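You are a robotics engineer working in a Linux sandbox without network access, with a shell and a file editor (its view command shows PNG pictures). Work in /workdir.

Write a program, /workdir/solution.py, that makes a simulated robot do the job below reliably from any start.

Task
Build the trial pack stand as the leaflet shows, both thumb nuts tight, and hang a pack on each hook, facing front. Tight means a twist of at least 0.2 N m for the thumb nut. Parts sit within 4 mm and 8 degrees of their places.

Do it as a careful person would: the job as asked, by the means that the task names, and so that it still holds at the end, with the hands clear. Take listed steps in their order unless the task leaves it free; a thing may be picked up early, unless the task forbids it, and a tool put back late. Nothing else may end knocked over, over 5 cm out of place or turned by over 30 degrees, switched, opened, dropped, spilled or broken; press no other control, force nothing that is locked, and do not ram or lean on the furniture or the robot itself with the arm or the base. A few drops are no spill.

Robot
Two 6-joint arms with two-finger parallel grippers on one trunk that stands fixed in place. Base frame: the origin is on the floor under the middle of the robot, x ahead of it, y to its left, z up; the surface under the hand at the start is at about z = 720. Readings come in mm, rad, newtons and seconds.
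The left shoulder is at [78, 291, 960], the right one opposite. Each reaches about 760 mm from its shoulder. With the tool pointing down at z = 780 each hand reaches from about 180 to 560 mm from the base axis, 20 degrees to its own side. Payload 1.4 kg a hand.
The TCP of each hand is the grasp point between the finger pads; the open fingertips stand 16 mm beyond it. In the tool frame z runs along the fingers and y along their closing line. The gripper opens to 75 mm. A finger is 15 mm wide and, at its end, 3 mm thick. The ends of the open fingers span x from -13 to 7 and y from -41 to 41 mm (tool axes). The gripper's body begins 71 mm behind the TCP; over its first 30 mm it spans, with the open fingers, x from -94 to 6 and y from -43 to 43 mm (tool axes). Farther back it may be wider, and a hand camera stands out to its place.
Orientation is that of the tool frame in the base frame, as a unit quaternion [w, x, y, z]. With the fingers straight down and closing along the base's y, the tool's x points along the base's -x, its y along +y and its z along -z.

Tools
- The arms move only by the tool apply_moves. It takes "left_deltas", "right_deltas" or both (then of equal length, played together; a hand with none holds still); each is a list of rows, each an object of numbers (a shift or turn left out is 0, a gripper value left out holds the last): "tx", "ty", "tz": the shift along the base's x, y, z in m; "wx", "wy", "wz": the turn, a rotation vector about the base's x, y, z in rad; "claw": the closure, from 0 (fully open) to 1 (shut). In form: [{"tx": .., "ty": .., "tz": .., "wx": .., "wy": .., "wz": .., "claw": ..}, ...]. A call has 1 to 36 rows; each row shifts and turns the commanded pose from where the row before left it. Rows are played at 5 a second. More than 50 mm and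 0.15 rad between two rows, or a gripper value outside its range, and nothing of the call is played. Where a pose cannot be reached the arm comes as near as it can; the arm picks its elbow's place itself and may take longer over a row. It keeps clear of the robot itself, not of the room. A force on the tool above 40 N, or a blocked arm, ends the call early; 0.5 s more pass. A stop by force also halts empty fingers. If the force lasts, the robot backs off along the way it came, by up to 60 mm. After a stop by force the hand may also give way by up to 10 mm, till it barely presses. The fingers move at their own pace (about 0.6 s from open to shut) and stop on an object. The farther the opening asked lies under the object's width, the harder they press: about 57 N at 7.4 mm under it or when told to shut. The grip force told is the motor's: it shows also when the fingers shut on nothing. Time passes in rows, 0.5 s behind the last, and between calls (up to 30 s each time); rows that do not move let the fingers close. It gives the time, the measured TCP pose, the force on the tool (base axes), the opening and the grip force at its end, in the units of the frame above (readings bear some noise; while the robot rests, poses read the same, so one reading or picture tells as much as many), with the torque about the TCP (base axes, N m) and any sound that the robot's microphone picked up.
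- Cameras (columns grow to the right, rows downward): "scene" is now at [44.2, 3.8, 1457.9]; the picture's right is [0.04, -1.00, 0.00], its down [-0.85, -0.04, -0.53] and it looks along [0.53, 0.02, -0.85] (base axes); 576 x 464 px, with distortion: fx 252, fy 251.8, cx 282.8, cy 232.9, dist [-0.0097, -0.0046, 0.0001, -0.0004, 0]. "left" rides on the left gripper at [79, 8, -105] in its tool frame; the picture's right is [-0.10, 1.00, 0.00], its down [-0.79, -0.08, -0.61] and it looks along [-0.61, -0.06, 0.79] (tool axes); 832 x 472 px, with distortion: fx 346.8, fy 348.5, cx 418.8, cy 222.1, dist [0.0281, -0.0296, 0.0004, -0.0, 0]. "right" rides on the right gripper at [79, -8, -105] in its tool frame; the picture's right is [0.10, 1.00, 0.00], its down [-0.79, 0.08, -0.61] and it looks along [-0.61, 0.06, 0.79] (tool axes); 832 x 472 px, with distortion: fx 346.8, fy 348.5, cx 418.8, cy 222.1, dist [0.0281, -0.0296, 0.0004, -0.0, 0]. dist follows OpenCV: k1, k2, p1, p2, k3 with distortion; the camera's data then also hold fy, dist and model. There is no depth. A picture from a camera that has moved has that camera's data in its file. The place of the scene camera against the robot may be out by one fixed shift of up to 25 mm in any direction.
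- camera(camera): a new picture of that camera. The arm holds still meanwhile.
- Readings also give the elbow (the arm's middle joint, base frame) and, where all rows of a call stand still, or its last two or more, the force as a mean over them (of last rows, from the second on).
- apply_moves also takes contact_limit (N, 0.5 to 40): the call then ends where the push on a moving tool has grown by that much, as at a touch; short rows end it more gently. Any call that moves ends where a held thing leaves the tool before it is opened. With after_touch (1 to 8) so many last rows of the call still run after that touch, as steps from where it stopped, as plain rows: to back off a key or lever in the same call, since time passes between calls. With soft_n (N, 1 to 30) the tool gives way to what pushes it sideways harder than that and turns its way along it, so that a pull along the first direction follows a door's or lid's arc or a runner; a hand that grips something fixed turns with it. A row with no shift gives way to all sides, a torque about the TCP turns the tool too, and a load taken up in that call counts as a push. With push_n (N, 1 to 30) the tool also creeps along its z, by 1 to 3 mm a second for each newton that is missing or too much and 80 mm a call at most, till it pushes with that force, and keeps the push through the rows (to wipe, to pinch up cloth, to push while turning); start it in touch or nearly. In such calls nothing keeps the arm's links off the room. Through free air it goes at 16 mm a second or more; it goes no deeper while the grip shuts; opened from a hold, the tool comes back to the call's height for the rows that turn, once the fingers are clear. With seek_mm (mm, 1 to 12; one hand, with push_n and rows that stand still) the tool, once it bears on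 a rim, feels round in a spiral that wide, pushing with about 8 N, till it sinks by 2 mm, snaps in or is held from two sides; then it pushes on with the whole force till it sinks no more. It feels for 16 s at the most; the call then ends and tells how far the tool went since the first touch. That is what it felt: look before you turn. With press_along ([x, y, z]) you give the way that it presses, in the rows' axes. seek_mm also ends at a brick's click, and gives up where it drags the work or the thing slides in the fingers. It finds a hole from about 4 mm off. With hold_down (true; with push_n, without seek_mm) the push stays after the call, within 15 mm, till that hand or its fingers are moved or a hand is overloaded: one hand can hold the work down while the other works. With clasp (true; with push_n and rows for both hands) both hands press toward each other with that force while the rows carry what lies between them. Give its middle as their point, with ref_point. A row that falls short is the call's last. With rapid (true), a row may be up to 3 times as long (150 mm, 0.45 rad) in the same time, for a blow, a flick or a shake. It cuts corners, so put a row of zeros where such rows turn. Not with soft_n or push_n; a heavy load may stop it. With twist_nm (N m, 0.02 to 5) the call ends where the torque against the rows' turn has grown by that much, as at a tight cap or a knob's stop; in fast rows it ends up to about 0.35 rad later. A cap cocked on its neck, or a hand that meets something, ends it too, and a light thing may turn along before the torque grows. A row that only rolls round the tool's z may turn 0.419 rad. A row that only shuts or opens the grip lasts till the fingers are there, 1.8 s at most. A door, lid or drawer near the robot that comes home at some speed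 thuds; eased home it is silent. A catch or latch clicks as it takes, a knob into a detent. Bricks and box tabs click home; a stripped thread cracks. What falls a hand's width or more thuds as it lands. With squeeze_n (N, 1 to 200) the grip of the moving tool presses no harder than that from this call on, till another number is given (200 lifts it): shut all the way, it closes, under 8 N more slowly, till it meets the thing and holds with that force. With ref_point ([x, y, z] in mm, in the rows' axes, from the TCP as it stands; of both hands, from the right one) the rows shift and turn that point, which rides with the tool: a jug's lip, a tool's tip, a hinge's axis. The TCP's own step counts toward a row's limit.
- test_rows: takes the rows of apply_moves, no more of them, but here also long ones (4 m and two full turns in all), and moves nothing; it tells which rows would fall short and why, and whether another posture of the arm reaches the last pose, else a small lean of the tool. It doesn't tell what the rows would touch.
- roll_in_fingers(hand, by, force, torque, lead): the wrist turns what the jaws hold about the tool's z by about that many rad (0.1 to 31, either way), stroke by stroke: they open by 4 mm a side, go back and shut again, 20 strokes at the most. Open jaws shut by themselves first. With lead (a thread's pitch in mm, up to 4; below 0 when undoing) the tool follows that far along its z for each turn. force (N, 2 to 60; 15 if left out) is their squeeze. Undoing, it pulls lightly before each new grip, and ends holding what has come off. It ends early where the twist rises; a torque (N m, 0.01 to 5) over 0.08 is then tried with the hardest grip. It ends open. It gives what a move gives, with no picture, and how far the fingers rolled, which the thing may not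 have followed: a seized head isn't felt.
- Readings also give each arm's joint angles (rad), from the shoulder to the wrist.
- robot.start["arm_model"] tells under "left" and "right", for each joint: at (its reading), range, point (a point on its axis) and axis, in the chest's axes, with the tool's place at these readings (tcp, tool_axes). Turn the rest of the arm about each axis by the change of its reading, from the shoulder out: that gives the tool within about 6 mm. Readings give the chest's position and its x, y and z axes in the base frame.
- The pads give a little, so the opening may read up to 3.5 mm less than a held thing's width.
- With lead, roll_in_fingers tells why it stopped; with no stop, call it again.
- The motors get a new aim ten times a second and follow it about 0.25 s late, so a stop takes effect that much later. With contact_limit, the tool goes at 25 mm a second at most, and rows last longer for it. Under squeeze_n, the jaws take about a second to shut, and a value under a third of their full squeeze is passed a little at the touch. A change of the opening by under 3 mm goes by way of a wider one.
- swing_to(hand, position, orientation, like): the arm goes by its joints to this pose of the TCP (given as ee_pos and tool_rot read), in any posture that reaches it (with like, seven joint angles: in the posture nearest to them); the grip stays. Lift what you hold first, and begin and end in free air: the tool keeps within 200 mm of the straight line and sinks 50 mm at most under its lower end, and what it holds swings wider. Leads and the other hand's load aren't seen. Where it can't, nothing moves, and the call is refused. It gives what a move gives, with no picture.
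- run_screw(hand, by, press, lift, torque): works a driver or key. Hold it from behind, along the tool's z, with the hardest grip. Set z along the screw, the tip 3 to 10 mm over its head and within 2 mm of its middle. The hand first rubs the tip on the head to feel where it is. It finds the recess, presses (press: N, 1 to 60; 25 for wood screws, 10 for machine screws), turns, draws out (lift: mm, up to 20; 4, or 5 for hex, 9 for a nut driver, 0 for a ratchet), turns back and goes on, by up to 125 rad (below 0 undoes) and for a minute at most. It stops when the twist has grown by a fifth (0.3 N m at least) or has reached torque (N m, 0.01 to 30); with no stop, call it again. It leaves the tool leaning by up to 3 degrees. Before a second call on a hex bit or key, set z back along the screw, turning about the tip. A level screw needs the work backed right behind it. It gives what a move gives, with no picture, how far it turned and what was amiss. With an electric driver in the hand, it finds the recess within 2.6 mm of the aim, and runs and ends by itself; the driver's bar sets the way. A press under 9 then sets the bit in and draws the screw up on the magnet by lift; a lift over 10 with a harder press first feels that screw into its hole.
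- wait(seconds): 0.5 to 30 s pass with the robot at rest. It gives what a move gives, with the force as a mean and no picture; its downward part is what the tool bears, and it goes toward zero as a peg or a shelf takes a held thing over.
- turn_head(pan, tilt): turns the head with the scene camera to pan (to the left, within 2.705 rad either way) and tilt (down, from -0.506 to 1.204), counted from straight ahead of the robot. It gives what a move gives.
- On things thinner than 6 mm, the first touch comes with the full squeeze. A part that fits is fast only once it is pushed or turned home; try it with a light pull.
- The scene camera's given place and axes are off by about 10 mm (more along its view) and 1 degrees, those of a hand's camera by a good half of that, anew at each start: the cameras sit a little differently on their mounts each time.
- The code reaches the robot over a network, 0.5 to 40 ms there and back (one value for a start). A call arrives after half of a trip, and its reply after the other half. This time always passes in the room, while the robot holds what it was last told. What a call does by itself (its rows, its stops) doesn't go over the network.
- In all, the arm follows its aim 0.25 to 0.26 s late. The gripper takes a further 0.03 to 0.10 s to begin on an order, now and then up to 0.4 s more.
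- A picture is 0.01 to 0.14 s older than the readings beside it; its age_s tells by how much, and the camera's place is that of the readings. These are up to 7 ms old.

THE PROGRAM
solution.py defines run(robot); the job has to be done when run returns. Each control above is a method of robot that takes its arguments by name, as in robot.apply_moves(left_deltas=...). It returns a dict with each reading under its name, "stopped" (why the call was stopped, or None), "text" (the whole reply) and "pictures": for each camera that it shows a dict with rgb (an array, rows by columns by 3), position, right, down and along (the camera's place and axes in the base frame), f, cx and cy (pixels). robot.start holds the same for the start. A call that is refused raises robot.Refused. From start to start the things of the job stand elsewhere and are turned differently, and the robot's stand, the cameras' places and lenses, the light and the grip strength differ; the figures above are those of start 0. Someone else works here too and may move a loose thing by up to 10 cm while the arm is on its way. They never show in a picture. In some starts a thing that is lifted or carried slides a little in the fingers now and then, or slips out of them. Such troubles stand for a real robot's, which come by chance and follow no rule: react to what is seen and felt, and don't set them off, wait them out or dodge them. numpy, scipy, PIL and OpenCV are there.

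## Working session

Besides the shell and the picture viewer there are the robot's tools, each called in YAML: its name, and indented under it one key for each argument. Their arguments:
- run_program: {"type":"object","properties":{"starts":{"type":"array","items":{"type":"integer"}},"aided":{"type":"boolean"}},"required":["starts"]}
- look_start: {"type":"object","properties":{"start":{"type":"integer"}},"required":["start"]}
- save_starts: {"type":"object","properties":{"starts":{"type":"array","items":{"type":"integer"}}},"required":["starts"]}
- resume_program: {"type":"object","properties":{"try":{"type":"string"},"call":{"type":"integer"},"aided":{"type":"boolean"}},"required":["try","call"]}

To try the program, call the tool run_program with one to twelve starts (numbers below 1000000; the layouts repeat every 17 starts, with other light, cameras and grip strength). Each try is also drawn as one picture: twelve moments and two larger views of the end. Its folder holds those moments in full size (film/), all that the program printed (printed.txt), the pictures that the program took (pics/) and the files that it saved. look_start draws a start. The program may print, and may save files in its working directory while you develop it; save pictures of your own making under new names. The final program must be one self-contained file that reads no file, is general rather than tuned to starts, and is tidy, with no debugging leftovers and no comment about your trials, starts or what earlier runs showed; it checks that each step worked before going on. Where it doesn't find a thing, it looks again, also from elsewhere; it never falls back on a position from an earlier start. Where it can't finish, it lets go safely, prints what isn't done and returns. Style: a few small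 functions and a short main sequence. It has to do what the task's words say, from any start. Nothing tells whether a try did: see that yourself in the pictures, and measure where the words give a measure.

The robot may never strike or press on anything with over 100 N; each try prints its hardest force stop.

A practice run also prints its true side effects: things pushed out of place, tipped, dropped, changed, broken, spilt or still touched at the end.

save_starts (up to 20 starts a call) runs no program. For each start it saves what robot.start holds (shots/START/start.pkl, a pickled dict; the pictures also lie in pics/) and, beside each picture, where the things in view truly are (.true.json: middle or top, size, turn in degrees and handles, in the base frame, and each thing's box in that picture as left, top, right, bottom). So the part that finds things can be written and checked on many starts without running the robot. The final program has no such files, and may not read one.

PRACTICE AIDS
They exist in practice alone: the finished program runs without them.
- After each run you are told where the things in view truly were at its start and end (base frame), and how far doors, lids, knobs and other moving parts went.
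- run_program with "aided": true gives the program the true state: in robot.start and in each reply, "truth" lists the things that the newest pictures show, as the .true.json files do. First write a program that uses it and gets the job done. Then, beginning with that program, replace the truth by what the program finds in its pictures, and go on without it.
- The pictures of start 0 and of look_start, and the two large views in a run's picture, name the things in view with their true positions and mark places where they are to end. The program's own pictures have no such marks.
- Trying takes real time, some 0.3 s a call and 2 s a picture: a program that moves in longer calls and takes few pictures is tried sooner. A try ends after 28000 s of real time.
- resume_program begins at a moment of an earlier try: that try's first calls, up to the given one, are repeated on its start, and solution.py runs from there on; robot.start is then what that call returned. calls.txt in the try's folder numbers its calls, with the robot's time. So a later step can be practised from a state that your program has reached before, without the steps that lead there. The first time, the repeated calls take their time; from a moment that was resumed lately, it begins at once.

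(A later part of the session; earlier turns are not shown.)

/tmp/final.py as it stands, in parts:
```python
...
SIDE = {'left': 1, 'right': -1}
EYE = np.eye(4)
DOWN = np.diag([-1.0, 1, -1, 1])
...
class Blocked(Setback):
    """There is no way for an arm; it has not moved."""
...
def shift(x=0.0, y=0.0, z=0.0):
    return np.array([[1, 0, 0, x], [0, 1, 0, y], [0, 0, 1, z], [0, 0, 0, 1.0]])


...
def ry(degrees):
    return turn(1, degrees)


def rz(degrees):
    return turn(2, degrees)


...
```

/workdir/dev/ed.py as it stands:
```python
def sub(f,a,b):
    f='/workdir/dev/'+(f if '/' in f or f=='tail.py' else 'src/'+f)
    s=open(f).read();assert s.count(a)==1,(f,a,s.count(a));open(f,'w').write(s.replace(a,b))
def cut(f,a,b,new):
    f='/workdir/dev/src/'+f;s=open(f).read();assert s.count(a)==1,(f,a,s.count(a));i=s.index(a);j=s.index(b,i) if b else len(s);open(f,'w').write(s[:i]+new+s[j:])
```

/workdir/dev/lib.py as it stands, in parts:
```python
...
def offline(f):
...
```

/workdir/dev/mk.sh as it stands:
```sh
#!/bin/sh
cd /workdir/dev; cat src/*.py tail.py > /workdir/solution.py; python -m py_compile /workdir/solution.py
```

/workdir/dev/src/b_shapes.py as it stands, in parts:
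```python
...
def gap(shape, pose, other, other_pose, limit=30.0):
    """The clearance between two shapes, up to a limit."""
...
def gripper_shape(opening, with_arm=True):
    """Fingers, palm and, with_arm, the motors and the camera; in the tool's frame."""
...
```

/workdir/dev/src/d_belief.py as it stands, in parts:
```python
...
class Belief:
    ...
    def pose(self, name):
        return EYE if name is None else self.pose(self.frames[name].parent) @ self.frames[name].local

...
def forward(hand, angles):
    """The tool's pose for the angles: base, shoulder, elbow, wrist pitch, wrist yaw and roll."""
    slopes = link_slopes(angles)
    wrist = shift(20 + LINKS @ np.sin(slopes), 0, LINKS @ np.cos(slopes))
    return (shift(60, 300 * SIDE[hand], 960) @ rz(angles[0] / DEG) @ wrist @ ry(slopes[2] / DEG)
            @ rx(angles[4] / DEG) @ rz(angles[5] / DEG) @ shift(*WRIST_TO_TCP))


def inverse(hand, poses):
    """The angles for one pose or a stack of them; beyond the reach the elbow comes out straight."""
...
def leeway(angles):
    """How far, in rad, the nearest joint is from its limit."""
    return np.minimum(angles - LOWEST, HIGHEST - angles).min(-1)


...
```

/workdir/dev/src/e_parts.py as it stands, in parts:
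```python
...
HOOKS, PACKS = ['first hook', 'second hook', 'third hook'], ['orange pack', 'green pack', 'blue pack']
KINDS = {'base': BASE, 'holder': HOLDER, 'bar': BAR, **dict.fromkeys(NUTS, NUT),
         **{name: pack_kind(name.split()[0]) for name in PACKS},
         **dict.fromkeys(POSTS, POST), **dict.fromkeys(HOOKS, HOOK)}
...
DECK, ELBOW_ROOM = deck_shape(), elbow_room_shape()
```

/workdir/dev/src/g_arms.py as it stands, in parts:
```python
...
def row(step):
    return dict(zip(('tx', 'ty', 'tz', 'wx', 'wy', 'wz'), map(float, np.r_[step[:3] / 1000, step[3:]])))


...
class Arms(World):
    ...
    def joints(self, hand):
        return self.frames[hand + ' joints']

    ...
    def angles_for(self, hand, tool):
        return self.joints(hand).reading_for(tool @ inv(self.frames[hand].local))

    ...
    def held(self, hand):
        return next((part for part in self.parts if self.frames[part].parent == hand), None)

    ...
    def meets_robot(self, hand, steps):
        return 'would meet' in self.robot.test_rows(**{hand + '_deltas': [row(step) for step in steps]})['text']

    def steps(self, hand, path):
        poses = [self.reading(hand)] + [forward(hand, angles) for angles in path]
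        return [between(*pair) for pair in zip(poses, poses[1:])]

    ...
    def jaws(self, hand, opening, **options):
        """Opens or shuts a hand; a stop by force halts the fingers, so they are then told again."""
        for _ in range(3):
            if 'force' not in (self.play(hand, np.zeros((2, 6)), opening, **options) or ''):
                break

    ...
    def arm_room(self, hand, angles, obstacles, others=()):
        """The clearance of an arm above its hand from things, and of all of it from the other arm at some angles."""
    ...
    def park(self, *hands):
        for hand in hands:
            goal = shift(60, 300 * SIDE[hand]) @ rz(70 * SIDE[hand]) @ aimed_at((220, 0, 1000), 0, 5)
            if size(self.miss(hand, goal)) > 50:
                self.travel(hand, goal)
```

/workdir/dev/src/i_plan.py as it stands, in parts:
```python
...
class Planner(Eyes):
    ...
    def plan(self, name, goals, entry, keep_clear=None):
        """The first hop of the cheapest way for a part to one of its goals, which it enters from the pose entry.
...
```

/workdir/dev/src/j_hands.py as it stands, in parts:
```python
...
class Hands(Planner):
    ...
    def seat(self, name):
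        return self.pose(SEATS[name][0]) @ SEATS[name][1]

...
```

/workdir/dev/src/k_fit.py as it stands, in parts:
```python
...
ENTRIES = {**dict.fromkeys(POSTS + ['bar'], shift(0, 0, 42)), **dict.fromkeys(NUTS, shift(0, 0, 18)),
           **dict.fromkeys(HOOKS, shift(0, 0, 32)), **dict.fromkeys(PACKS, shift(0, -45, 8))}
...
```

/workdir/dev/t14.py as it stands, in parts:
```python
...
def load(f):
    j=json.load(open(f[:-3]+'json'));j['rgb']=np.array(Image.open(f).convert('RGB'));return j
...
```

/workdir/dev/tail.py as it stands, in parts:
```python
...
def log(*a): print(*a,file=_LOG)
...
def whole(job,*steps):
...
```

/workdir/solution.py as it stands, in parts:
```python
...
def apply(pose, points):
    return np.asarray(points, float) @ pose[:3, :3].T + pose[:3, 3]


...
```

View /tmp/a.png

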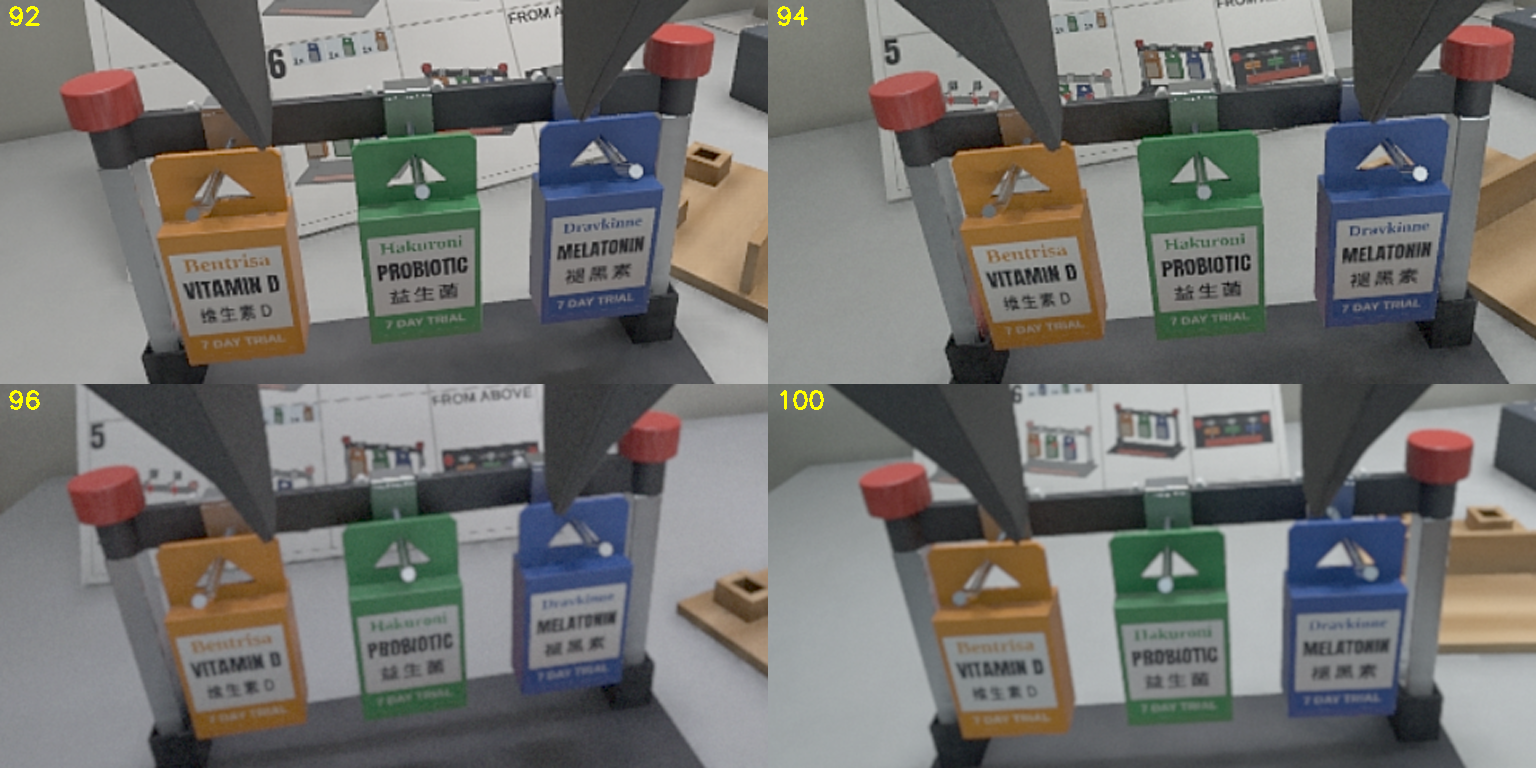

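```bash
cd /workdir/dev; grep -h "TEST" ../runs/05[5-9]*/log.txt ../runs/060*/log.txt | cut -c1-200 | sort | uniq -c | sort -rn | head -12; sed -n 700,760p ../runs/060_start76/log.txt | grep -v "apply\|->" | cut -c1-150; grep -n "def deck_shape" -A14 src/b_shapes.py; grep -n "^BALLS" -A8 src/d_belief.py; grep -n "def gripper_shape" -A24 src/b_shapes.py
```

```text
      1    TEST right hand would fall short: row 17 (row 17: the arm would meet the robot's body; short by 5.0 mm and 0.0 rad; no clear posture reaches the last pose from here; it does with the tool turned by
      1    TEST left hand would fall short: row 9 (row 9: the arm would meet the robot's body; short by 2.0 mm and 0.087 rad; no clear posture reaches the last pose from here; it does with the tool turned by 
   #401 left camera blup:69 grep:79 basb:89 orap:87 barb:70 lefp:71 firn:90 sup93
   TRUE first nut [467.0, 189.0, 886.0] 79.0 0 err [-0.1 -2.7 -0.9] -106.9
REL first nut [ 0.   0.3 -0.3  0.4 -0.4 -0.1] sd [0.3 0.2 0.9 0.5 0.6 1. ]
==== checkpoint second nut call 401
1059s #401 fit second nut
1059s #401 keep_track
1059s #401 start_nut second nut
1059s #401 fetch second nut
1059s #401 plan second nut  [ 0.1  0.  18. ] 
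1061s #401 grasp second nut right grip(p10 w27 b10)
1061s #401 travel left [ 135.2  506.7 1000. ]
1066s #403 travel right [228.9 104.9 803.7] 
   TEST right hand would fall short: row 17 (row 17: the arm would meet the robot's body; short by 5.0 mm and 0.0 rad; no clear posture reaches the la
  !! travel the robot is in its own way
==== checkpoint setback call 404
1066s #404 recover
==== checkpoint second nut call 404
1066s #404 fit second nut
1066s #404 examine base
1066s #404 travel left [346.2  90.5 876.3] 
   #407 left camera basb:84 holh:82 sech:85 firh:82 barb:85 lefp:75 thih:80 rigp:83 blup:- sup76
   ray az -16 el -53 d 277
1071s #407 keep_track
1071s #407 examine second nut
1071s #407 travel left [251.2 117.8 815.7] 
   #410 left camera holh:81 grep:76 blup:88 basb:92 firh:82 orap:93 sech:77 secn:87 sup67
   ray az -14 el -84 d 209
1076s #410 clear_stand
1076s #410 keep_track
1076s #410 start_nut second nut
1076s #410 fetch second nut
1076s #410 plan second nut  [ 0.1  0.  18. ] 
1079s #410 grasp second nut left grip(p0 w27 b9)
1079s #410 travel left [230.8 117.  804. ] 
   TEST left hand would fall short: row 9 (row 9: the arm would meet the robot's body; short by 2.0 mm and 0.087 rad; no clear posture reaches the las
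  !! travel the robot is in its own way
==== checkpoint setback call 411
1082s #411 recover
==== checkpoint second nut call 411
1082s #411 fit second nut
1082s #411 examine base
1082s #411 travel left [344.   73.5 876.3] 
   #414 left camera basb:82 holh:85 blup:80 rigp:78 barb:66 firh:72 sech:74 lefp:- orap:- sup72
   ray az -2 el -53 d 274
1086s #414 keep_track
1086s #414 examine second nut
1086s #414 travel left [243.5 104.3 815.6] 
   #417 left camera basb:86 secn:83 lefp:58 sup79
   ray az -55 el -83 d 210
1090s #417 clear_stand
1090s #417 keep_track
1091s #417 start_nut second nut
1091s #417 fetch second nut
1091s #417 plan second nut  [ 0.1  0.  18. ] 
1094s #417 grasp second nut left grip(p0 w27 b9)
1094s #417 travel left [229.5 118.8 804. ] 
247:def deck_shape():
248-    """The plate and the columns that the arms stand on, with the distance that the robot keeps from them."""
249-    shape = Shape(12)
250-    shape.prism(box(0, 166, -520, 520), 795, 866, seen='')
251-    for side in SIDE.values():
252-        shape.prism(disc(70, 60, 300 * side, 12), 866, 1000, seen='')
253-    return shape.finish()
254-
255-
92:BALLS = np.array([(0, 0, 0, 130, 45), (0, 0, 0, 264, 55), (1, -55, 0, 30, 75), (1, -30, 0, 100, 40),
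93-                  (1, -20, 0, 170, 38), (1, 0, 0, 250, 51), (2, 0, 0, 20, 42), (2, -66, 0, 69, 35),
94-                  (3, -45, 0, -155, 33), (3, -44, 0, -90, 35), (3, -83, 50, -65, 15), (3, -83, -50, -65, 15),
95-                  (3, -15, 50, -22, 13), (3, -15, -50, -22, 13), (3, 0, 45, 10, 10), (3, 0, -45, 10, 10),
96-                  (3, 85, 0, -115, 15), (3, 30, 0, -100, 22)])
97-
98-
99-def link_slopes(angles):
100-    return np.cumsum(angles[1:4]) - [0, ELBOW_BEND, 0]
209:def gripper_shape(opening, with_arm=True):
210-    """Fingers, palm and, with_arm, the motors and the camera; in the tool's frame."""
211-    shape = Shape(22)
212-    for side in (-1, 1):
213-        slices = [(z, box(back, 7, *sorted([side * opening / 2, side * (opening / 2 + thick)])))
214-                  for z, back, thick in ((-57, -92, 26), (-33, -49, 16), (-12, -29, 7.5), (16, -5, 3))]
215-        for (z0, wide), (z1, narrow) in zip(slices, slices[1:]):
216-            shape.prism(wide, z0, z1, top=narrow, seen='')
217-    shape.prism(box(-94, 8, -opening / 2 - 26, opening / 2 + 26), -68, -57, seen='')
218-    shape.prism(box(-94, 8, -45, 45), -101, -57, seen='')
219-    if with_arm:
220-        shape.prism(disc(40, -44, corners=8), -200, -101, seen='')
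221-        shape.prism(box(-10, 98, -20, 20), -124, -86, seen='')
222-    return shape.finish()
223-
224-
225-@lru_cache(None)
226-def fingers_shape(opening):
227-    """The outlines of the fingers as the hand's camera sees them."""
228-    shape = Shape(2.5)
229-    shape.prism(square(1), -500, -499, seen='')
230-    front = np.array([1.0, 0, 0])
231-    outer = [[6, 2.57, 14], [6, 5.08, 0], [6, 7.7, -14], [6, 10.28, -20], [6, 16.55, -35], [6, 21.2, -46]]
232-    inner = [[-5.76, 0.09, 14], [-12.07, -0.03, 6], [-18.83, 0, -2], [-31.18, 0.9, -15], [-44.36, 1.8, -30]]
233-    for side, line in product((-1, 1), (outer, inner)):
```

```bash
cd /workdir/dev; cat ../runs/061_start92/printed.txt; grep -c . ../runs/061_start92/calls.txt; grep -n -i "stop\|force" ../runs/061_start92/calls.txt | head; for r in ../runs/05[5-9]*/log.txt ../runs/060*/log.txt; do grep -H "passed its limit" $r | cut -c1-190; done
```

```text
The first nut is tight: it bears 0.36 N m.
The second nut is tight: it bears 0.35 N m.
The stand is built and the packs hang on it.
1080
../runs/058_start78/log.txt:    #195 apply l n2 [0. 0. 0. 0. 0. 0.] {'squeeze_n': 200} [277.6, 130.8, 744.2] F [0.9, -0.5, 21.2] w 28.3 Tz -0.02 0.0 stopped in row 1 (left hand): the force o
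../runs/060_start73/log.txt:    #272 apply l n5 [ 16.5 -56.5   2.5  -0.6   0.5   8.7]  [396.3, -11.4, 746.8] F [1.3, 2.5, 1.1] w 22.1 Tz -0.23 52.0 stopped in row 3 (left hand): the force on
```

```bash
cd /workdir/dev; cat > script.py <<'E'
job.park('left','right')
rng=np.random.default_rng(1);out=[]
while len(out)<420:
    hand=('left','right')[len(out)%2];w=int(rng.choice((26,47,68)))
    T=shift(rng.uniform(190,290),rng.uniform(-150,330)*SIDE[hand],rng.uniform(735,830))@rz(rng.uniform(-180,180))@ry(-rng.choice((0,0,-20,20,-40,40,-10,10)))@DOWN
    A=inverse(hand,T);pre=inverse(hand,shift(90,0,40)@T)
    if leeway(A)<0.05 or leeway(pre)<0.02: continue
    g=gap(gripper_shape(75),T,DECK,EYE,40);a=job.arm_room(hand,A,[(DECK,EYE)])
    if not -8<min(g,a)<24: continue
    s=job.joints(hand).angles
    path=list(np.linspace(s,pre,7)[1:])+[A]
    txt=robot.r.test_rows(**{hand+'_deltas':[row(st) for st in job.steps(hand,path)]})['text']
    out.append((hand,w,T,A,g,a,txt))
import pickle;pickle.dump(out,open('deck.pkl','wb'))
E
./mk.sh; grep -n "def gap" -A12 src/b_shapes.py; grep -n "self.room\b\|self.inland\|self.floor" src/f_sight.py
```

```text
93:def gap(shape, pose, other, other_pose, limit=30.0):
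94-    """The clearance between two shapes, up to a limit."""
95-    offset = inv(other_pose) @ pose
96-    if norm(apply(offset, shape.middle) - other.middle) > shape.radius + other.radius + limit:
97-        return limit
98-    limit = other.distance(apply(offset, shape.dots), limit)
99-    return shape.distance(apply(inv(offset), other.dots), limit) if limit > 0 else limit
100-
101-
102-COLOURS = ['red', 'orange', 'green', 'blue', 'dark', 'pale', 'thin']
103-FEET, PLATE, SOCKET_X, SOCKET_Y, SOCKET_TOP = 3.0, 8.0, 122.0, 30.0, 38.0
104-SHOULDER, STUD_TOP, BAR_HEIGHT, NUT_HEIGHT = 130.0, 158.0, 20.0, 16.0
105-HOOK_PITCH, ROD_Z, ROD_TIP, HOLE_TOP = 73.0, -14.0, np.array([0, -62.3, -8.5]), 88.0
52:        self.room = self.floor = self.inland = np.full(GRID.shape[:2], 100.0)
200:        odds = (self.inland > -40) & (GRID[..., 0] > 170) & (GRID[..., 0] < 720) & (GRID[..., 1] > -450)
202:            odds &= (depth_in(1 - opened(self.floor == 0, 9)) > 20) | (GRID[..., 0] < 290)
307:        self.inland = depth_in(table) - depth_in(1 - table)
308:        self.floor = depth_in(free)
309:        self.room = depth_in(1 - clutter) - depth_in(clutter)
```

run_program:
  starts: [8]
  aided: true

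```text
start 8: the program ran to its end; ended at 12 s after 424 calls; force stops 0; side effects: none; picture: runs/062_start8/film.png
truly, at the start (base frame, mm): stand base middle [457.0, 142.0, 739.0], turned -76.0 degrees; stand post middle [393.0, -140.0, 809.0], turned -110.0 degrees; stand post middle [366.0, -215.0, 809.0], turned -110.0 degrees; crossbar middle [326.0, 101.0, 731.0], turned -90.0 degrees; display hook middle [309.0, -97.0, 755.0], turned -110.0 degrees; vitamin d pack middle [361.0, 362.0, 767.0], turned -82.0 degrees; display hook middle [291.0, -146.0, 755.0], turned -110.0 degrees; probiotic pack middle [239.0, 233.0, 767.0], turned -90.0 degrees; display hook middle [274.0, -195.0, 755.0], turned -110.0 degrees; melatonin pack middle [475.0, 379.0, 767.0], turned -116.0 degrees; thumb nut middle [249.0, 302.0, 728.0], turned 77.0 degrees; thumb nut middle [232.0, 120.0, 728.0], turned -70.0 degrees; parts holder middle [323.0, -157.0, 742.0], turned -110.0 degrees; biotin bottle middle [305.0, -340.0, 758.0], turned -105.0 degrees; ginkgo bottle middle [405.0, -340.0, 761.0], turned -90.0 degrees; turmeric bottle middle [365.0, -425.0, 763.0], turned -65.0 degrees
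truly, at the end (base frame, mm): stand base middle [457.0, 142.0, 739.0], turned -76.0 degrees; stand post middle [393.0, -140.0, 809.0], turned -110.0 degrees; stand post middle [366.0, -215.0, 809.0], turned -110.0 degrees; crossbar middle [326.0, 101.0, 731.0], turned -90.0 degrees; display hook middle [309.0, -97.0, 755.0], turned -110.0 degrees; vitamin d pack middle [361.0, 362.0, 767.0], turned -82.0 degrees; display hook middle [291.0, -146.0, 755.0], turned -110.0 degrees; probiotic pack middle [239.0, 233.0, 767.0], turned -90.0 degrees; display hook middle [274.0, -195.0, 755.0], turned -110.0 degrees; melatonin pack middle [475.0, 379.0, 767.0], turned -116.0 degrees; thumb nut middle [249.0, 302.0, 728.0], turned 77.0 degrees; thumb nut middle [232.0, 120.0, 728.0], turned -70.0 degrees; magnesium bottle middle [275.0, -425.0, 764.0], turned -80.0 degrees; brown carton left bottom flap middle [295.0, -580.0, 728.0], turned to 0.0 degrees (shut 90.0, open 0.0); brown carton front bottom flap middle [291.0, -610.0, 722.0], turned to 0.0 degrees (shut 90.0, open 0.0); biotin bottle middle [305.0, -340.0, 758.0], turned -105.0 degrees
truly, parts that move: brown carton left bottom flap turns from 90 (shut) to 0 (open) degrees: 0 at the start, 0 to 0 on the way, 0 at the end; brown carton front bottom flap turns from 90 (shut) to 0 (open) degrees: 0 at the start, 0 to 0 on the way, 0 at the end
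calls 4 time 52
```

```bash
cd /workdir/dev; cp bak/solution_061.py ../solution.py; cat > /tmp/t.py <<'E'
import sys,re; sys.path.insert(0,'/workdir/dev')
from lib import *
D=pickle.load(open('/workdir/runs/062_start8/deck.pkl','rb'))
rows=[]
for hand,w,T,A,g,a,txt in D:
    meet='would meet' in txt
    early=bool(re.search(r'row [1-6]\b',txt)) and meet
    rows.append((g,a,meet,early))
R=np.array(rows,float)
for lo in range(-8,24,4):
    m=(np.minimum(R[:,0],R[:,1])>=lo)&(np.minimum(R[:,0],R[:,1])<lo+4)&(R[:,3]==0)
    print(lo,int(m.sum()),int(R[m,2].sum()))
for (hand,w,T,A,g,a,txt),r in zip(D,R):
    if r[2] and not r[3] and min(g,a)>3:
        dots=apply(T,gripper_shape(75).dots);k=dots[(dots[:,2]>770)&(dots[:,2]<890)];i=k[:,0].argmin()
        print(hand,T[:3,3].round(),'g %.0f a %.0f'%(g,a),apply(inv(T),k[i]).round(),k[i].round(),re.findall(r'would meet[^;]*;[^;]*',txt)[0][10:70])
E
python3 /tmp/t.py | head -60
```

```text
-8 54 27
-4 58 12
0 44 0
4 56 0
8 60 0
12 60 0
16 40 0
20 48 0
```

```bash
cd /workdir/dev; cat > /tmp/t.py <<'E'
import sys,re; sys.path.insert(0,'/workdir/dev')
from lib import *
import glob
for ck,name in (('060_start76/ck_0401','second nut'),('060_start76/ck_0411','second nut'),('060_start86/ck_0','second nut'),('060_start86/ck_0','first nut')):
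    if ck.endswith('_0'):
        n=[l for l in open('/workdir/runs/'+ck.split('/')[0]+'/log.txt') if 'checkpoint '+name in l][0].split()[-1];ck=ck[:-1]+'%04d'%int(n)
    job=offline(f'/workdir/runs/{ck}.pkl')
    for sb in (0,1,1,2,3):
        job.setbacks=sb;seat=job.seat(name)
        try: hop=job.plan(name,[seat@t for t in KINDS[name].twins],seat@ENTRIES[name]@inv(seat))
        except Setback as e: print(ck,sb,e);continue
        out=[]
        for back in (65,30,0):
            tool=job.pose(name)@hop.grip.pose@shift(0,0,-back);rd=forward(hop.hand,job.angles_for(hop.hand,tool))
            out.append([round(float(gap(gripper_shape(w),p,DECK,EYE))) for w,p in ((hop.grip.opening,tool),(hop.grip.opening,rd),(75,rd))])
        print(ck,sb,hop.hand,hop.grip.pitch,hop.last,round(job.openings[hop.hand]),out)
E
python3 /tmp/t.py
```

```text
060_start76/ck_0401 0 left 0 False 43 [[12, 8, -2], [9, 0, -3], [9, -1, -3]]
060_start76/ck_0401 1 left 0 False 43 [[11, 6, -6], [15, 8, -6], [13, 6, -6]]
060_start76/ck_0401 1 left 0 False 43 [[12, 8, -2], [9, 0, -3], [9, -1, -3]]
060_start76/ck_0401 2 right 10 False 75 [[9, 9, 0], [6, 3, -10], [5, 3, -11]]
060_start76/ck_0401 3 right 20 False 75 [[13, 12, 1], [9, 6, -8], [7, 5, -9]]
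060_start76/ck_0411 0 right 10 False 75 [[8, 8, -5], [12, 9, -5], [11, 10, -4]]
060_start76/ck_0411 1 left 0 False 75 [[11, 6, -5], [15, 8, -5], [13, 7, -5]]
060_start76/ck_0411 1 left 0 False 75 [[11, 6, -5], [15, 8, -5], [13, 7, -5]]
060_start76/ck_0411 2 left 0 False 75 [[11, 6, -5], [15, 8, -5], [13, 7, -5]]
060_start76/ck_0411 3 left 0 False 75 [[11, 6, -5], [15, 8, -5], [13, 7, -5]]
060_start86/ck_0533 0 right -30 False 75 [[15, 19, 12], [14, 16, 4], [5, 4, -1]]
060_start86/ck_0533 1 right -30 False 75 [[15, 19, 12], [14, 16, 4], [5, 4, -1]]
060_start86/ck_0533 1 left -30 False 43 [[24, 22, 14], [18, 18, 6], [2, 6, -1]]
060_start86/ck_0533 2 left -30 False 43 [[24, 22, 14], [18, 18, 6], [2, 6, -1]]
060_start86/ck_0533 3 left -40 False 43 [[28, 28, 19], [24, 23, 13], [12, 14, 4]]
060_start86/ck_0360 0 left -30 False 26 [[26, 21, 13], [19, 10, 7], [5, -6, -6]]
060_start86/ck_0360 1 left -30 False 26 [[26, 21, 13], [19, 10, 7], [5, -6, -6]]
060_start86/ck_0360 1 right -30 False 75 [[26, 25, 17], [19, 22, 14], [5, 4, 4]]
060_start86/ck_0360 2 left -30 False 26 [[26, 21, 13], [19, 10, 7], [5, -6, -6]]
060_start86/ck_0360 3 left -30 False 26 [[16, 6, -6], [10, 1, -12], [4, -6, -6]]
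```

```bash
cd /workdir/dev; cat > script.py <<'E'
import pickle
job.park('left','right')
D=[d for d in pickle.load(open('/workdir/runs/062_start8/deck.pkl','rb')) if min(d[4],d[5])<2]
out=[]
for mode in ('open','claw','narrow'):
    if mode=='narrow': job.jaws('left',47);job.jaws('right',47)
    for hand,w,T,A,g,a,txt in D:
        pre=inverse(hand,shift(90,0,40)@T);s=job.joints(hand).angles
        path=list(np.linspace(s,pre,7)[1:])+[A]
        rows=[{**row(st),**({'claw':1-47/75} if mode=='claw' else {})} for st in job.steps(hand,path)]
        out.append((mode,g,gap(gripper_shape(47),T,DECK,EYE,40),a,'would meet' in robot.r.test_rows(**{hand+'_deltas':rows})['text']))
pickle.dump(out,open('deck.pkl','wb'))
for mode in ('open','claw','narrow'): print(mode,sum(o[4] for o in out if o[0]==mode),'of',len(D))
E
./mk.sh
```

```text
(no output)
```

run_program:
  starts: [8]
  aided: true

```text
start 8: the program ran to its end; ended at 14 s after 417 calls; force stops 0; side effects: none; picture: runs/063_start8/film.png
truly, at the start (base frame, mm): stand base middle [457.0, 142.0, 739.0], turned -76.0 degrees; stand post middle [393.0, -140.0, 809.0], turned -110.0 degrees; stand post middle [366.0, -215.0, 809.0], turned -110.0 degrees; crossbar middle [326.0, 101.0, 731.0], turned -90.0 degrees; display hook middle [309.0, -97.0, 755.0], turned -110.0 degrees; vitamin d pack middle [361.0, 362.0, 767.0], turned -82.0 degrees; display hook middle [291.0, -146.0, 755.0], turned -110.0 degrees; probiotic pack middle [239.0, 233.0, 767.0], turned -90.0 degrees; display hook middle [274.0, -195.0, 755.0], turned -110.0 degrees; melatonin pack middle [475.0, 379.0, 767.0], turned -116.0 degrees; thumb nut middle [249.0, 302.0, 728.0], turned 77.0 degrees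; thumb nut middle [232.0, 120.0, 728.0], turned -70.0 degrees; parts holder middle [323.0, -157.0, 742.0], turned -110.0 degrees; biotin bottle middle [305.0, -340.0, 758.0], turned -105.0 degrees; ginkgo bottle middle [405.0, -340.0, 761.0], turned -90.0 degrees; turmeric bottle middle [365.0, -425.0, 763.0], turned -65.0 degrees
truly, at the end (base frame, mm): stand base middle [457.0, 142.0, 739.0], turned -76.0 degrees; stand post middle [393.0, -140.0, 809.0], turned -110.0 degrees; stand post middle [366.0, -215.0, 809.0], turned -110.0 degrees; crossbar middle [326.0, 101.0, 731.0], turned -90.0 degrees; display hook middle [309.0, -97.0, 755.0], turned -110.0 degrees; vitamin d pack middle [361.0, 362.0, 767.0], turned -82.0 degrees; display hook middle [291.0, -146.0, 755.0], turned -110.0 degrees; probiotic pack middle [239.0, 233.0, 767.0], turned -90.0 degrees; display hook middle [274.0, -195.0, 755.0], turned -110.0 degrees; melatonin pack middle [475.0, 379.0, 767.0], turned -116.0 degrees; thumb nut middle [249.0, 302.0, 728.0], turned 77.0 degrees; thumb nut middle [232.0, 120.0, 728.0], turned -70.0 degrees; magnesium bottle middle [275.0, -425.0, 764.0], turned -80.0 degrees; brown carton left bottom flap middle [295.0, -580.0, 728.0], turned to 0.0 degrees (shut 90.0, open 0.0); brown carton front bottom flap middle [291.0, -610.0, 722.0], turned to 0.0 degrees (shut 90.0, open 0.0); biotin bottle middle [305.0, -340.0, 758.0], turned -105.0 degrees
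truly, parts that move: brown carton left bottom flap turns from 90 (shut) to 0 (open) degrees: 0 at the start, 0 to 0 on the way, 0 at the end; brown carton front bottom flap turns from 90 (shut) to 0 (open) degrees: 0 at the start, 0 to 0 on the way, 0 at the end
open 40 of 137
claw 40 of 137
narrow 6 of 137
calls 6 time 50
```

```bash
cd /workdir/dev; cp bak/solution_061.py ../solution.py; diff -r src bak/src_061 && echo "src = 061"; grep -n "def travel" -A14 src/g_arms.py; sed -n 1,60p src/f_sight.py | head -5; for s in 68 70 71 72 73 74 76 80 82 83 84 86; do echo $s $(grep -c "set_down" ../runs/060_start$s/log.txt) $(grep -c " locate " ../runs/060_start$s/log.txt) $(grep -c " watch " ../runs/060_start$s/log.txt) $(grep -c " engage " ../runs/060_start$s/log.txt); done
```

```text
src = 061
225:    def travel(self, hand, goal, opening=None):
226-        """Goes to a pose in free air."""
227-        end = self.angles_for(hand, goal)
228-        if leeway(end) < 0:
229-            raise Blocked('a pose is out of reach')
230-        load = self.held(hand)
231-        path = self.route(hand, end, opening) or [end]
232-        if self.meets_robot(hand, self.steps(hand, path[::-1][::1 + len(path) // 20][::-1])):
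233-            raise Blocked('the robot is in its own way')
234-        self.insist(self.follow(hand, path if load else path[::-1][::2][::-1], opening=opening))
235-        if size(self.miss(hand, goal)) > 40:
236-            raise Setback('the arm fell short')
237-
238-    def give_way(self, hand):
239-        """Takes a hand away from the other arm if it has got close to it."""
# ---------------------------------------------------------------- seeing the table

CELL = 5.0
GRID = np.stack(np.meshgrid(np.arange(150, 900, CELL), np.arange(-650, 650, CELL), [TABLE], indexing='ij'), -1)[:, :, 0]
SEEN, GOOD, BORNE_OUT = 0.48, 0.62, 0.025
68 4 1 6 9
70 9 0 6 9
71 6 0 6 9
72 5 0 9 9
73 6 0 7 9
74 4 0 7 9
76 3 0 7 10
80 7 0 9 9
82 3 1 6 9
83 3 2 6 8
84 2 0 6 8
86 4 2 7 9
```

```bash
cd /workdir/dev; cat > /tmp/e.py <<'E'
from ed import sub, cut
sub('g_arms.py',"""        if self.meets_robot(hand, self.steps(hand, path[::-1][::1 + len(path) // 20][::-1])):
            raise Blocked('the robot is in its own way')
""","""        barred = lambda: self.meets_robot(hand, self.steps(hand, path[::-1][::1 + len(path) // 20][::-1]))
        if opening and opening < self.openings[hand] - 3 and barred():
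            self.jaws(hand, opening)
        if barred():
            raise Blocked('the robot is in its own way')
""")
E
PYTHONPATH=. python3 /tmp/e.py; cat > /tmp/t.py <<'E'
import sys,re,time; sys.path.insert(0,'/workdir/dev')
from lib import *
job=offline('/workdir/runs/060_start86/ck_0533.pkl');name='second nut'
for sb in (0,1,2,3):
    job.setbacks=sb;seat=job.seat(name);ok=0;t=time.time()
    for k in range(6):
        try: hop=job.plan(name,[seat@t for t in KINDS[name].twins],seat@ENTRIES[name]@inv(seat));ok+=1
        except Setback as e: pass
    print(sb,ok,round((time.time()-t)/6,1))
E
python3 /tmp/t.py; grep -n -A14 "!! travel the arm was stopped" ../runs/060_start86/log.txt | head -3; grep -n " grasp " ../runs/060_start86/log.txt | head -5; grep -n " grasp " ../runs/060_start83/log.txt | head -3; awk 'NR>=1' ../runs/061_start100/calls.txt | awk '{t=$2; if (NR>1 && t-p>9) print $0, "gap", t-p; p=t}' | head -20
```

```text
0 6 3.3
1 6 4.4
2 6 5.5
3 6 5.9
266:  !! travel the arm was stopped: stopped in row 9 (left hand): the held thing left the tool; the commanded pose is now the measured one
267-==== checkpoint setback call 167
268-495s #167 recover
102:265s #54 grasp bar left grip(p0 w6 b7)
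146:315s #83 grasp base left grip(p20 w21.2 b5)
187:380s #115 grasp base right grip(p20 w21.2 b5)
237:460s #148 grasp left post left grip(p50 w14 b0)
308:624s #187 grasp left post left grip(p-60 w14 b13)
93:206s #51 grasp bar left grip(p40 w6 b7)
158:388s #90 grasp bar left grip(p30 w6 b7)
163:  !! grasp the bar is not where it was
9 23.5 s test_rows gap 16
373 472.6 s test_rows gap 13.2
385 524.1 s test_rows gap 30
686 999.1 s apply_moves gap 10.2
```

```bash
cd /workdir/dev; cat > script.py <<'E'
rng=np.random.default_rng(int(abs(robot.start['left_ee_pos'][0])*10+abs(robot.start['right_ee_pos'][1])*1000))
drops={str(rng.choice(HOOKS)),str(rng.choice(PACKS))};log('DROPS',drops)
_f=job.follow
def follow(hand,path,**o):
    name=job.held(hand)
    if name in drops and 'opening' in o and len(path)>3:
        drops.discard(name);k=int(rng.integers(1,len(path)))
        _f(hand,path[:k]);log('STAGED DROP',name,job.pose(name)[:3,3]);print('staged drop',name,job.pose(name)[:3,3])
        job.jaws(hand,min(75,job.openings[hand]+22));job.jaws(hand,0)
        return 'the held thing left the tool'
    return _f(hand,path,**o)
job.follow=follow
whole(job,'survey','take_stock','set_base','clear_stand')
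E
./mk.sh; cp -r src bak/src_064
```

```text
(no output)
```

run_program:
  starts: [110,104,105,106,108,109,114,115,118,120,111,112]
  aided: true

```text
start 110: the program crashed; ended at 0 s after 0 calls; force stops 0; side effects: none; picture: runs/064_start110/film.png
truly, at the start (base frame, mm): stand base middle [457.0, 142.0, 739.0], turned -76.0 degrees; stand post middle [393.0, -140.0, 809.0], turned -110.0 degrees; stand post middle [366.0, -215.0, 809.0], turned -110.0 degrees; crossbar middle [326.0, 101.0, 731.0], turned -90.0 degrees; display hook middle [309.0, -97.0, 755.0], turned -110.0 degrees; vitamin d pack middle [361.0, 362.0, 767.0], turned -82.0 degrees; display hook middle [291.0, -146.0, 755.0], turned -110.0 degrees; probiotic pack middle [239.0, 233.0, 767.0], turned -90.0 degrees; display hook middle [274.0, -195.0, 755.0], turned -110.0 degrees; melatonin pack middle [475.0, 379.0, 767.0], turned -116.0 degrees; thumb nut middle [249.0, 302.0, 728.0], turned 77.0 degrees; thumb nut middle [232.0, 120.0, 728.0], turned -70.0 degrees; parts holder middle [323.0, -157.0, 742.0], turned -110.0 degrees; biotin bottle middle [305.0, -340.0, 758.0], turned -105.0 degrees; ginkgo bottle middle [405.0, -340.0, 761.0], turned -90.0 degrees; magnesium bottle middle [275.0, -425.0, 764.0], turned -80.0 degrees
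truly, at the end (base frame, mm): stand base middle [457.0, 142.0, 739.0], turned -76.0 degrees; stand post middle [393.0, -140.0, 809.0], turned -110.0 degrees; stand post middle [366.0, -215.0, 809.0], turned -110.0 degrees; crossbar middle [326.0, 101.0, 731.0], turned -90.0 degrees; display hook middle [309.0, -97.0, 755.0], turned -110.0 degrees; vitamin d pack middle [361.0, 362.0, 767.0], turned -82.0 degrees; display hook middle [291.0, -146.0, 755.0], turned -110.0 degrees; probiotic pack middle [239.0, 233.0, 767.0], turned -90.0 degrees; display hook middle [274.0, -195.0, 755.0], turned -110.0 degrees; melatonin pack middle [475.0, 379.0, 767.0], turned -116.0 degrees; thumb nut middle [249.0, 302.0, 728.0], turned 77.0 degrees; thumb nut middle [232.0, 120.0, 728.0], turned -70.0 degrees; parts holder middle [323.0, -157.0, 742.0], turned -110.0 degrees; biotin bottle middle [305.0, -340.0, 758.0], turned -105.0 degrees; ginkgo bottle middle [405.0, -340.0, 761.0], turned -90.0 degrees; magnesium bottle middle [275.0, -425.0, 764.0], turned -80.0 degrees
FAILED PicklingError("Can't pickle <function follow at 0x7fed600e09a0>: import of module '<run_path>' failed")
Traceback (most recent call last):
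  File "solution.py", line 2673, in run
    try: exec(open('/workdir/dev/script.py').read(),{**globals(),'job':job,'robot':job.robot})
         ~~~~^^^^^^^^^^^^^^^^^^^^^^^^^^^^^^^^^^^^^^^^^^^^^^^^^^^^^^^^^^^^^^^^^^^^^^^^^^^^^^^^^
  File "<string>", line 13, in <module>
  File "solution.py", line 2663, in whole
    for step in steps: checkpoint(job,step);job.persist(getattr(job,step))
                       ~~~~~~~~~~^^^^^^^^^^
  File "solution.py", line 2643, in checkpoint
    _pk.dump((p.n,d,fr,gr),open(f'ck_{p.n:04d}.pkl','wb'));log(f'==== checkpoint {tag} call {p.n}')
    ~~~~~~~~^^^^^^^^^^^^^^^^^^^^^^^^^^^^^^^^^^^^^^^^^^^^^^
_pickle.PicklingError: Can't pickle <function follow at 0x7fed600e09a0>: import of module '<run_path>' failed

During handling of the above exception, another exception occurred:

Traceback (most recent call last):
  File "solution.py", line 2674, in run
    except Exception as e: log(_tb.format_exc());print('FAILED',repr(e));checkpoint(job,'failed')
                                                                         ~~~~~~~~~~^^^^^^^^^^^^^^
  File "solution.py", line 2643, in checkpoint
    _pk.dump((p.n,d,fr,gr),open(f'ck_{p.n:04d}.pkl','wb'));log(f'==== checkpoint {tag} call {p.n}')
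    ~~~~~~~~^^^^^^^^^^^^^^^^^^^^^^^^^^^^^^^^^^^^^^^^^^^^^^
_pickle.PicklingError: Can't pickle <function follow at 0x7fed600e09a0>: import of module '<run_path>' failed

start 104: the program crashed; ended at 0 s after 0 calls; force stops 0; side effects: none; picture: runs/064_start104/film.png
truly, at the start (base frame, mm): stand base middle [598.0, 98.0, 739.0], turned -93.0 degrees; stand post middle [608.0, -122.0, 809.0], turned -75.0 degrees; stand post middle [629.0, -199.0, 809.0], turned -75.0 degrees; crossbar middle [412.0, 43.0, 731.0], turned -89.0 degrees; display hook middle [514.0, -135.0, 755.0], turned -75.0 degrees; vitamin d pack middle [614.0, 373.0, 767.0], turned -100.0 degrees; display hook middle [528.0, -185.0, 755.0], turned -75.0 degrees; probiotic pack middle [410.0, 213.0, 767.0], turned -5.0 degrees; display hook middle [542.0, -235.0, 755.0], turned -75.0 degrees; melatonin pack middle [477.0, 252.0, 767.0], turned 174.0 degrees; thumb nut middle [351.0, 219.0, 728.0], turned 6.0 degrees; thumb nut middle [351.0, 29.0, 728.0], turned 71.0 degrees; magnesium bottle middle [375.0, -425.0, 764.0], turned -80.0 degrees; biotin bottle middle [405.0, -340.0, 758.0], turned -105.0 degrees; turmeric bottle middle [465.0, -425.0, 763.0], turned -65.0 degrees; brown carton left bottom flap middle [395.0, -580.0, 728.0], turned to 0.0 degrees (shut 90.0, open 0.0)
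truly, at the end (base frame, mm): stand base middle [598.0, 98.0, 739.0], turned -93.0 degrees; stand post middle [608.0, -122.0, 809.0], turned -75.0 degrees; stand post middle [629.0, -199.0, 809.0], turned -75.0 degrees; crossbar middle [412.0, 43.0, 731.0], turned -89.0 degrees; display hook middle [514.0, -135.0, 755.0], turned -75.0 degrees; vitamin d pack middle [614.0, 373.0, 767.0], turned -100.0 degrees; display hook middle [528.0, -185.0, 755.0], turned -75.0 degrees; probiotic pack middle [410.0, 213.0, 767.0], turned -5.0 degrees; display hook middle [542.0, -235.0, 755.0], turned -75.0 degrees; melatonin pack middle [477.0, 252.0, 767.0], turned 174.0 degrees; thumb nut middle [351.0, 219.0, 728.0], turned 6.0 degrees; thumb nut middle [351.0, 29.0, 728.0], turned 71.0 degrees; magnesium bottle middle [375.0, -425.0, 764.0], turned -80.0 degrees; biotin bottle middle [405.0, -340.0, 758.0], turned -105.0 degrees; turmeric bottle middle [465.0, -425.0, 763.0], turned -65.0 degrees; brown carton left bottom flap middle [395.0, -580.0, 728.0], turned to 0.0 degrees (shut 90.0, open 0.0)
truly, parts that move: brown carton left bottom flap turns from 90 (shut) to 0 (open) degrees: 0 at the start, 0 to 0 on the way, 0 at the end
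FAILED PicklingError("Can't pickle <function follow at 0x7f087d7909a0>: import of module '<run_path>' failed")
Traceback (most recent call last):
  File "solution.py", line 2673, in run
    try: exec(open('/workdir/dev/script.py').read(),{**globals(),'job':job,'robot':job.robot})
         ~~~~^^^^^^^^^^^^^^^^^^^^^^^^^^^^^^^^^^^^^^^^^^^^^^^^^^^^^^^^^^^^^^^^^^^^^^^^^^^^^^^^^
  File "<string>", line 13, in <module>
  File "solution.py", line 2663, in whole
    for step in steps: checkpoint(job,step);job.persist(getattr(job,step))
                       ~~~~~~~~~~^^^^^^^^^^
  File "solution.py", line 2643, in checkpoint
    _pk.dump((p.n,d,fr,gr),open(f'ck_{p.n:04d}.pkl','wb'));log(f'==== checkpoint {tag} call {p.n}')
    ~~~~~~~~^^^^^^^^^^^^^^^^^^^^^^^^^^^^^^^^^^^^^^^^^^^^^^
_pickle.PicklingError: Can't pickle <function follow at 0x7f087d7909a0>: import of module '<run_path>' failed

During handling of the above exception, another exception occurred:

Traceback (most recent call last):
  File "solution.py", line 2674, in run
    except Exception as e: log(_tb.format_exc());print('FAILED',repr(e));checkpoint(job,'failed')
                                                                         ~~~~~~~~~~^^^^^^^^^^^^^^
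  File "solution.py", line 2643, in checkpoint
    _pk.dump((p.n,d,fr,gr),open(f'ck_{p.n:04d}.pkl','wb'));log(f'==== checkpoint {tag} call {p.n}')
    ~~~~~~~~^^^^^^^^^^^^^^^^^^^^^^^^^^^^^^^^^^^^^^^^^^^^^^
_pickle.PicklingError: Can't pickle <function follow at 0x7f087d7909a0>: import of module '<run_path>' failed

start 105: the program crashed; ended at 0 s after 0 calls; force stops 0; side effects: none; picture: runs/064_start105/film.png
truly, at the start (base frame, mm): stand base middle [505.0, -27.0, 739.0], turned -64.0 degrees; stand post middle [494.0, -257.0, 809.0], turned -72.0 degrees; stand post middle [519.0, -334.0, 809.0], turned -72.0 degrees; crossbar middle [334.0, -37.0, 731.0], turned -91.0 degrees; display hook middle [402.0, -275.0, 755.0], turned -72.0 degrees; vitamin d pack middle [372.0, 294.0, 767.0], turned 41.0 degrees; display hook middle [418.0, -324.0, 755.0], turned -72.0 degrees; probiotic pack middle [363.0, 215.0, 767.0], turned 92.0 degrees; display hook middle [434.0, -374.0, 755.0], turned -72.0 degrees; melatonin pack middle [537.0, 168.0, 767.0], turned 164.0 degrees; thumb nut middle [290.0, 136.0, 728.0], turned 79.0 degrees; thumb nut middle [279.0, 46.0, 728.0], turned -37.0 degrees; biotin bottle middle [305.0, -490.0, 758.0], turned -105.0 degrees; magnesium bottle middle [275.0, -575.0, 764.0], turned -80.0 degrees; turmeric bottle middle [365.0, -575.0, 763.0], turned -65.0 degrees; ginkgo bottle middle [405.0, -490.0, 761.0], turned -90.0 degrees
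truly, at the end (base frame, mm): stand base middle [505.0, -27.0, 739.0], turned -64.0 degrees; stand post middle [494.0, -257.0, 809.0], turned -72.0 degrees; stand post middle [519.0, -334.0, 809.0], turned -72.0 degrees; crossbar middle [334.0, -37.0, 731.0], turned -91.0 degrees; display hook middle [402.0, -275.0, 755.0], turned -72.0 degrees; vitamin d pack middle [372.0, 294.0, 767.0], turned 41.0 degrees; display hook middle [418.0, -324.0, 755.0], turned -72.0 degrees; probiotic pack middle [363.0, 215.0, 767.0], turned 92.0 degrees; display hook middle [434.0, -374.0, 755.0], turned -72.0 degrees; melatonin pack middle [537.0, 168.0, 767.0], turned 164.0 degrees; thumb nut middle [290.0, 136.0, 728.0], turned 79.0 degrees; thumb nut middle [279.0, 46.0, 728.0], turned -37.0 degrees; biotin bottle middle [305.0, -490.0, 758.0], turned -105.0 degrees; magnesium bottle middle [275.0, -575.0, 764.0], turned -80.0 degrees; turmeric bottle middle [365.0, -575.0, 763.0], turned -65.0 degrees; ginkgo bottle middle [405.0, -490.0, 761.0], turned -90.0 degrees
FAILED PicklingError("Can't pickle <function follow at 0x7f0aec7bc9a0>: import of module '<run_path>' failed")
Traceback (most recent call last):
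  File "solution.py", line 2673, in run
    try: exec(open('/workdir/dev/script.py').read(),{**globals(),'job':job,'robot':job.robot})
         ~~~~^^^^^^^^^^^^^^^^^^^^^^^^^^^^^^^^^^^^^^^^^^^^^^^^^^^^^^^^^^^^^^^^^^^^^^^^^^^^^^^^^
  File "<string>", line 13, in <module>
  File "solution.py", line 2663, in whole
    for step in steps: checkpoint(job,step);job.persist(getattr(job,step))
                       ~~~~~~~~~~^^^^^^^^^^
  File "solution.py", line 2643, in checkpoint
    _pk.dump((p.n,d,fr,gr),open(f'ck_{p.n:04d}.pkl','wb'));log(f'==== checkpoint {tag} call {p.n}')
    ~~~~~~~~^^^^^^^^^^^^^^^^^^^^^^^^^^^^^^^^^^^^^^^^^^^^^^
_pickle.PicklingError: Can't pickle <function follow at 0x7f0aec7bc9a0>: import of module '<run_path>' failed

During handling of the above exception, another exception occurred:

Traceback (most recent call last):
  File "solution.py", line 2674, in run
    except Exception as e: log(_tb.format_exc());print('FAILED',repr(e));checkpoint(job,'failed')
                                                                         ~~~~~~~~~~^^^^^^^^^^^^^^
  File "solution.py", line 2643, in checkpoint
    _pk.dump((p.n,d,fr,gr),open(f'ck_{p.n:04d}.pkl','wb'));log(f'==== checkpoint {tag} call {p.n}')
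    ~~~~~~~~^^^^^^^^^^^^^^^^^^^^^^^^^^^^^^^^^^^^^^^^^^^^^^
_pickle.PicklingError: Can't pickle <function follow at 0x7f0aec7bc9a0>: import of module '<run_path>' failed

start 106: the program crashed; ended at 0 s after 0 calls; force stops 0; side effects: none; picture: runs/064_start106/film.png
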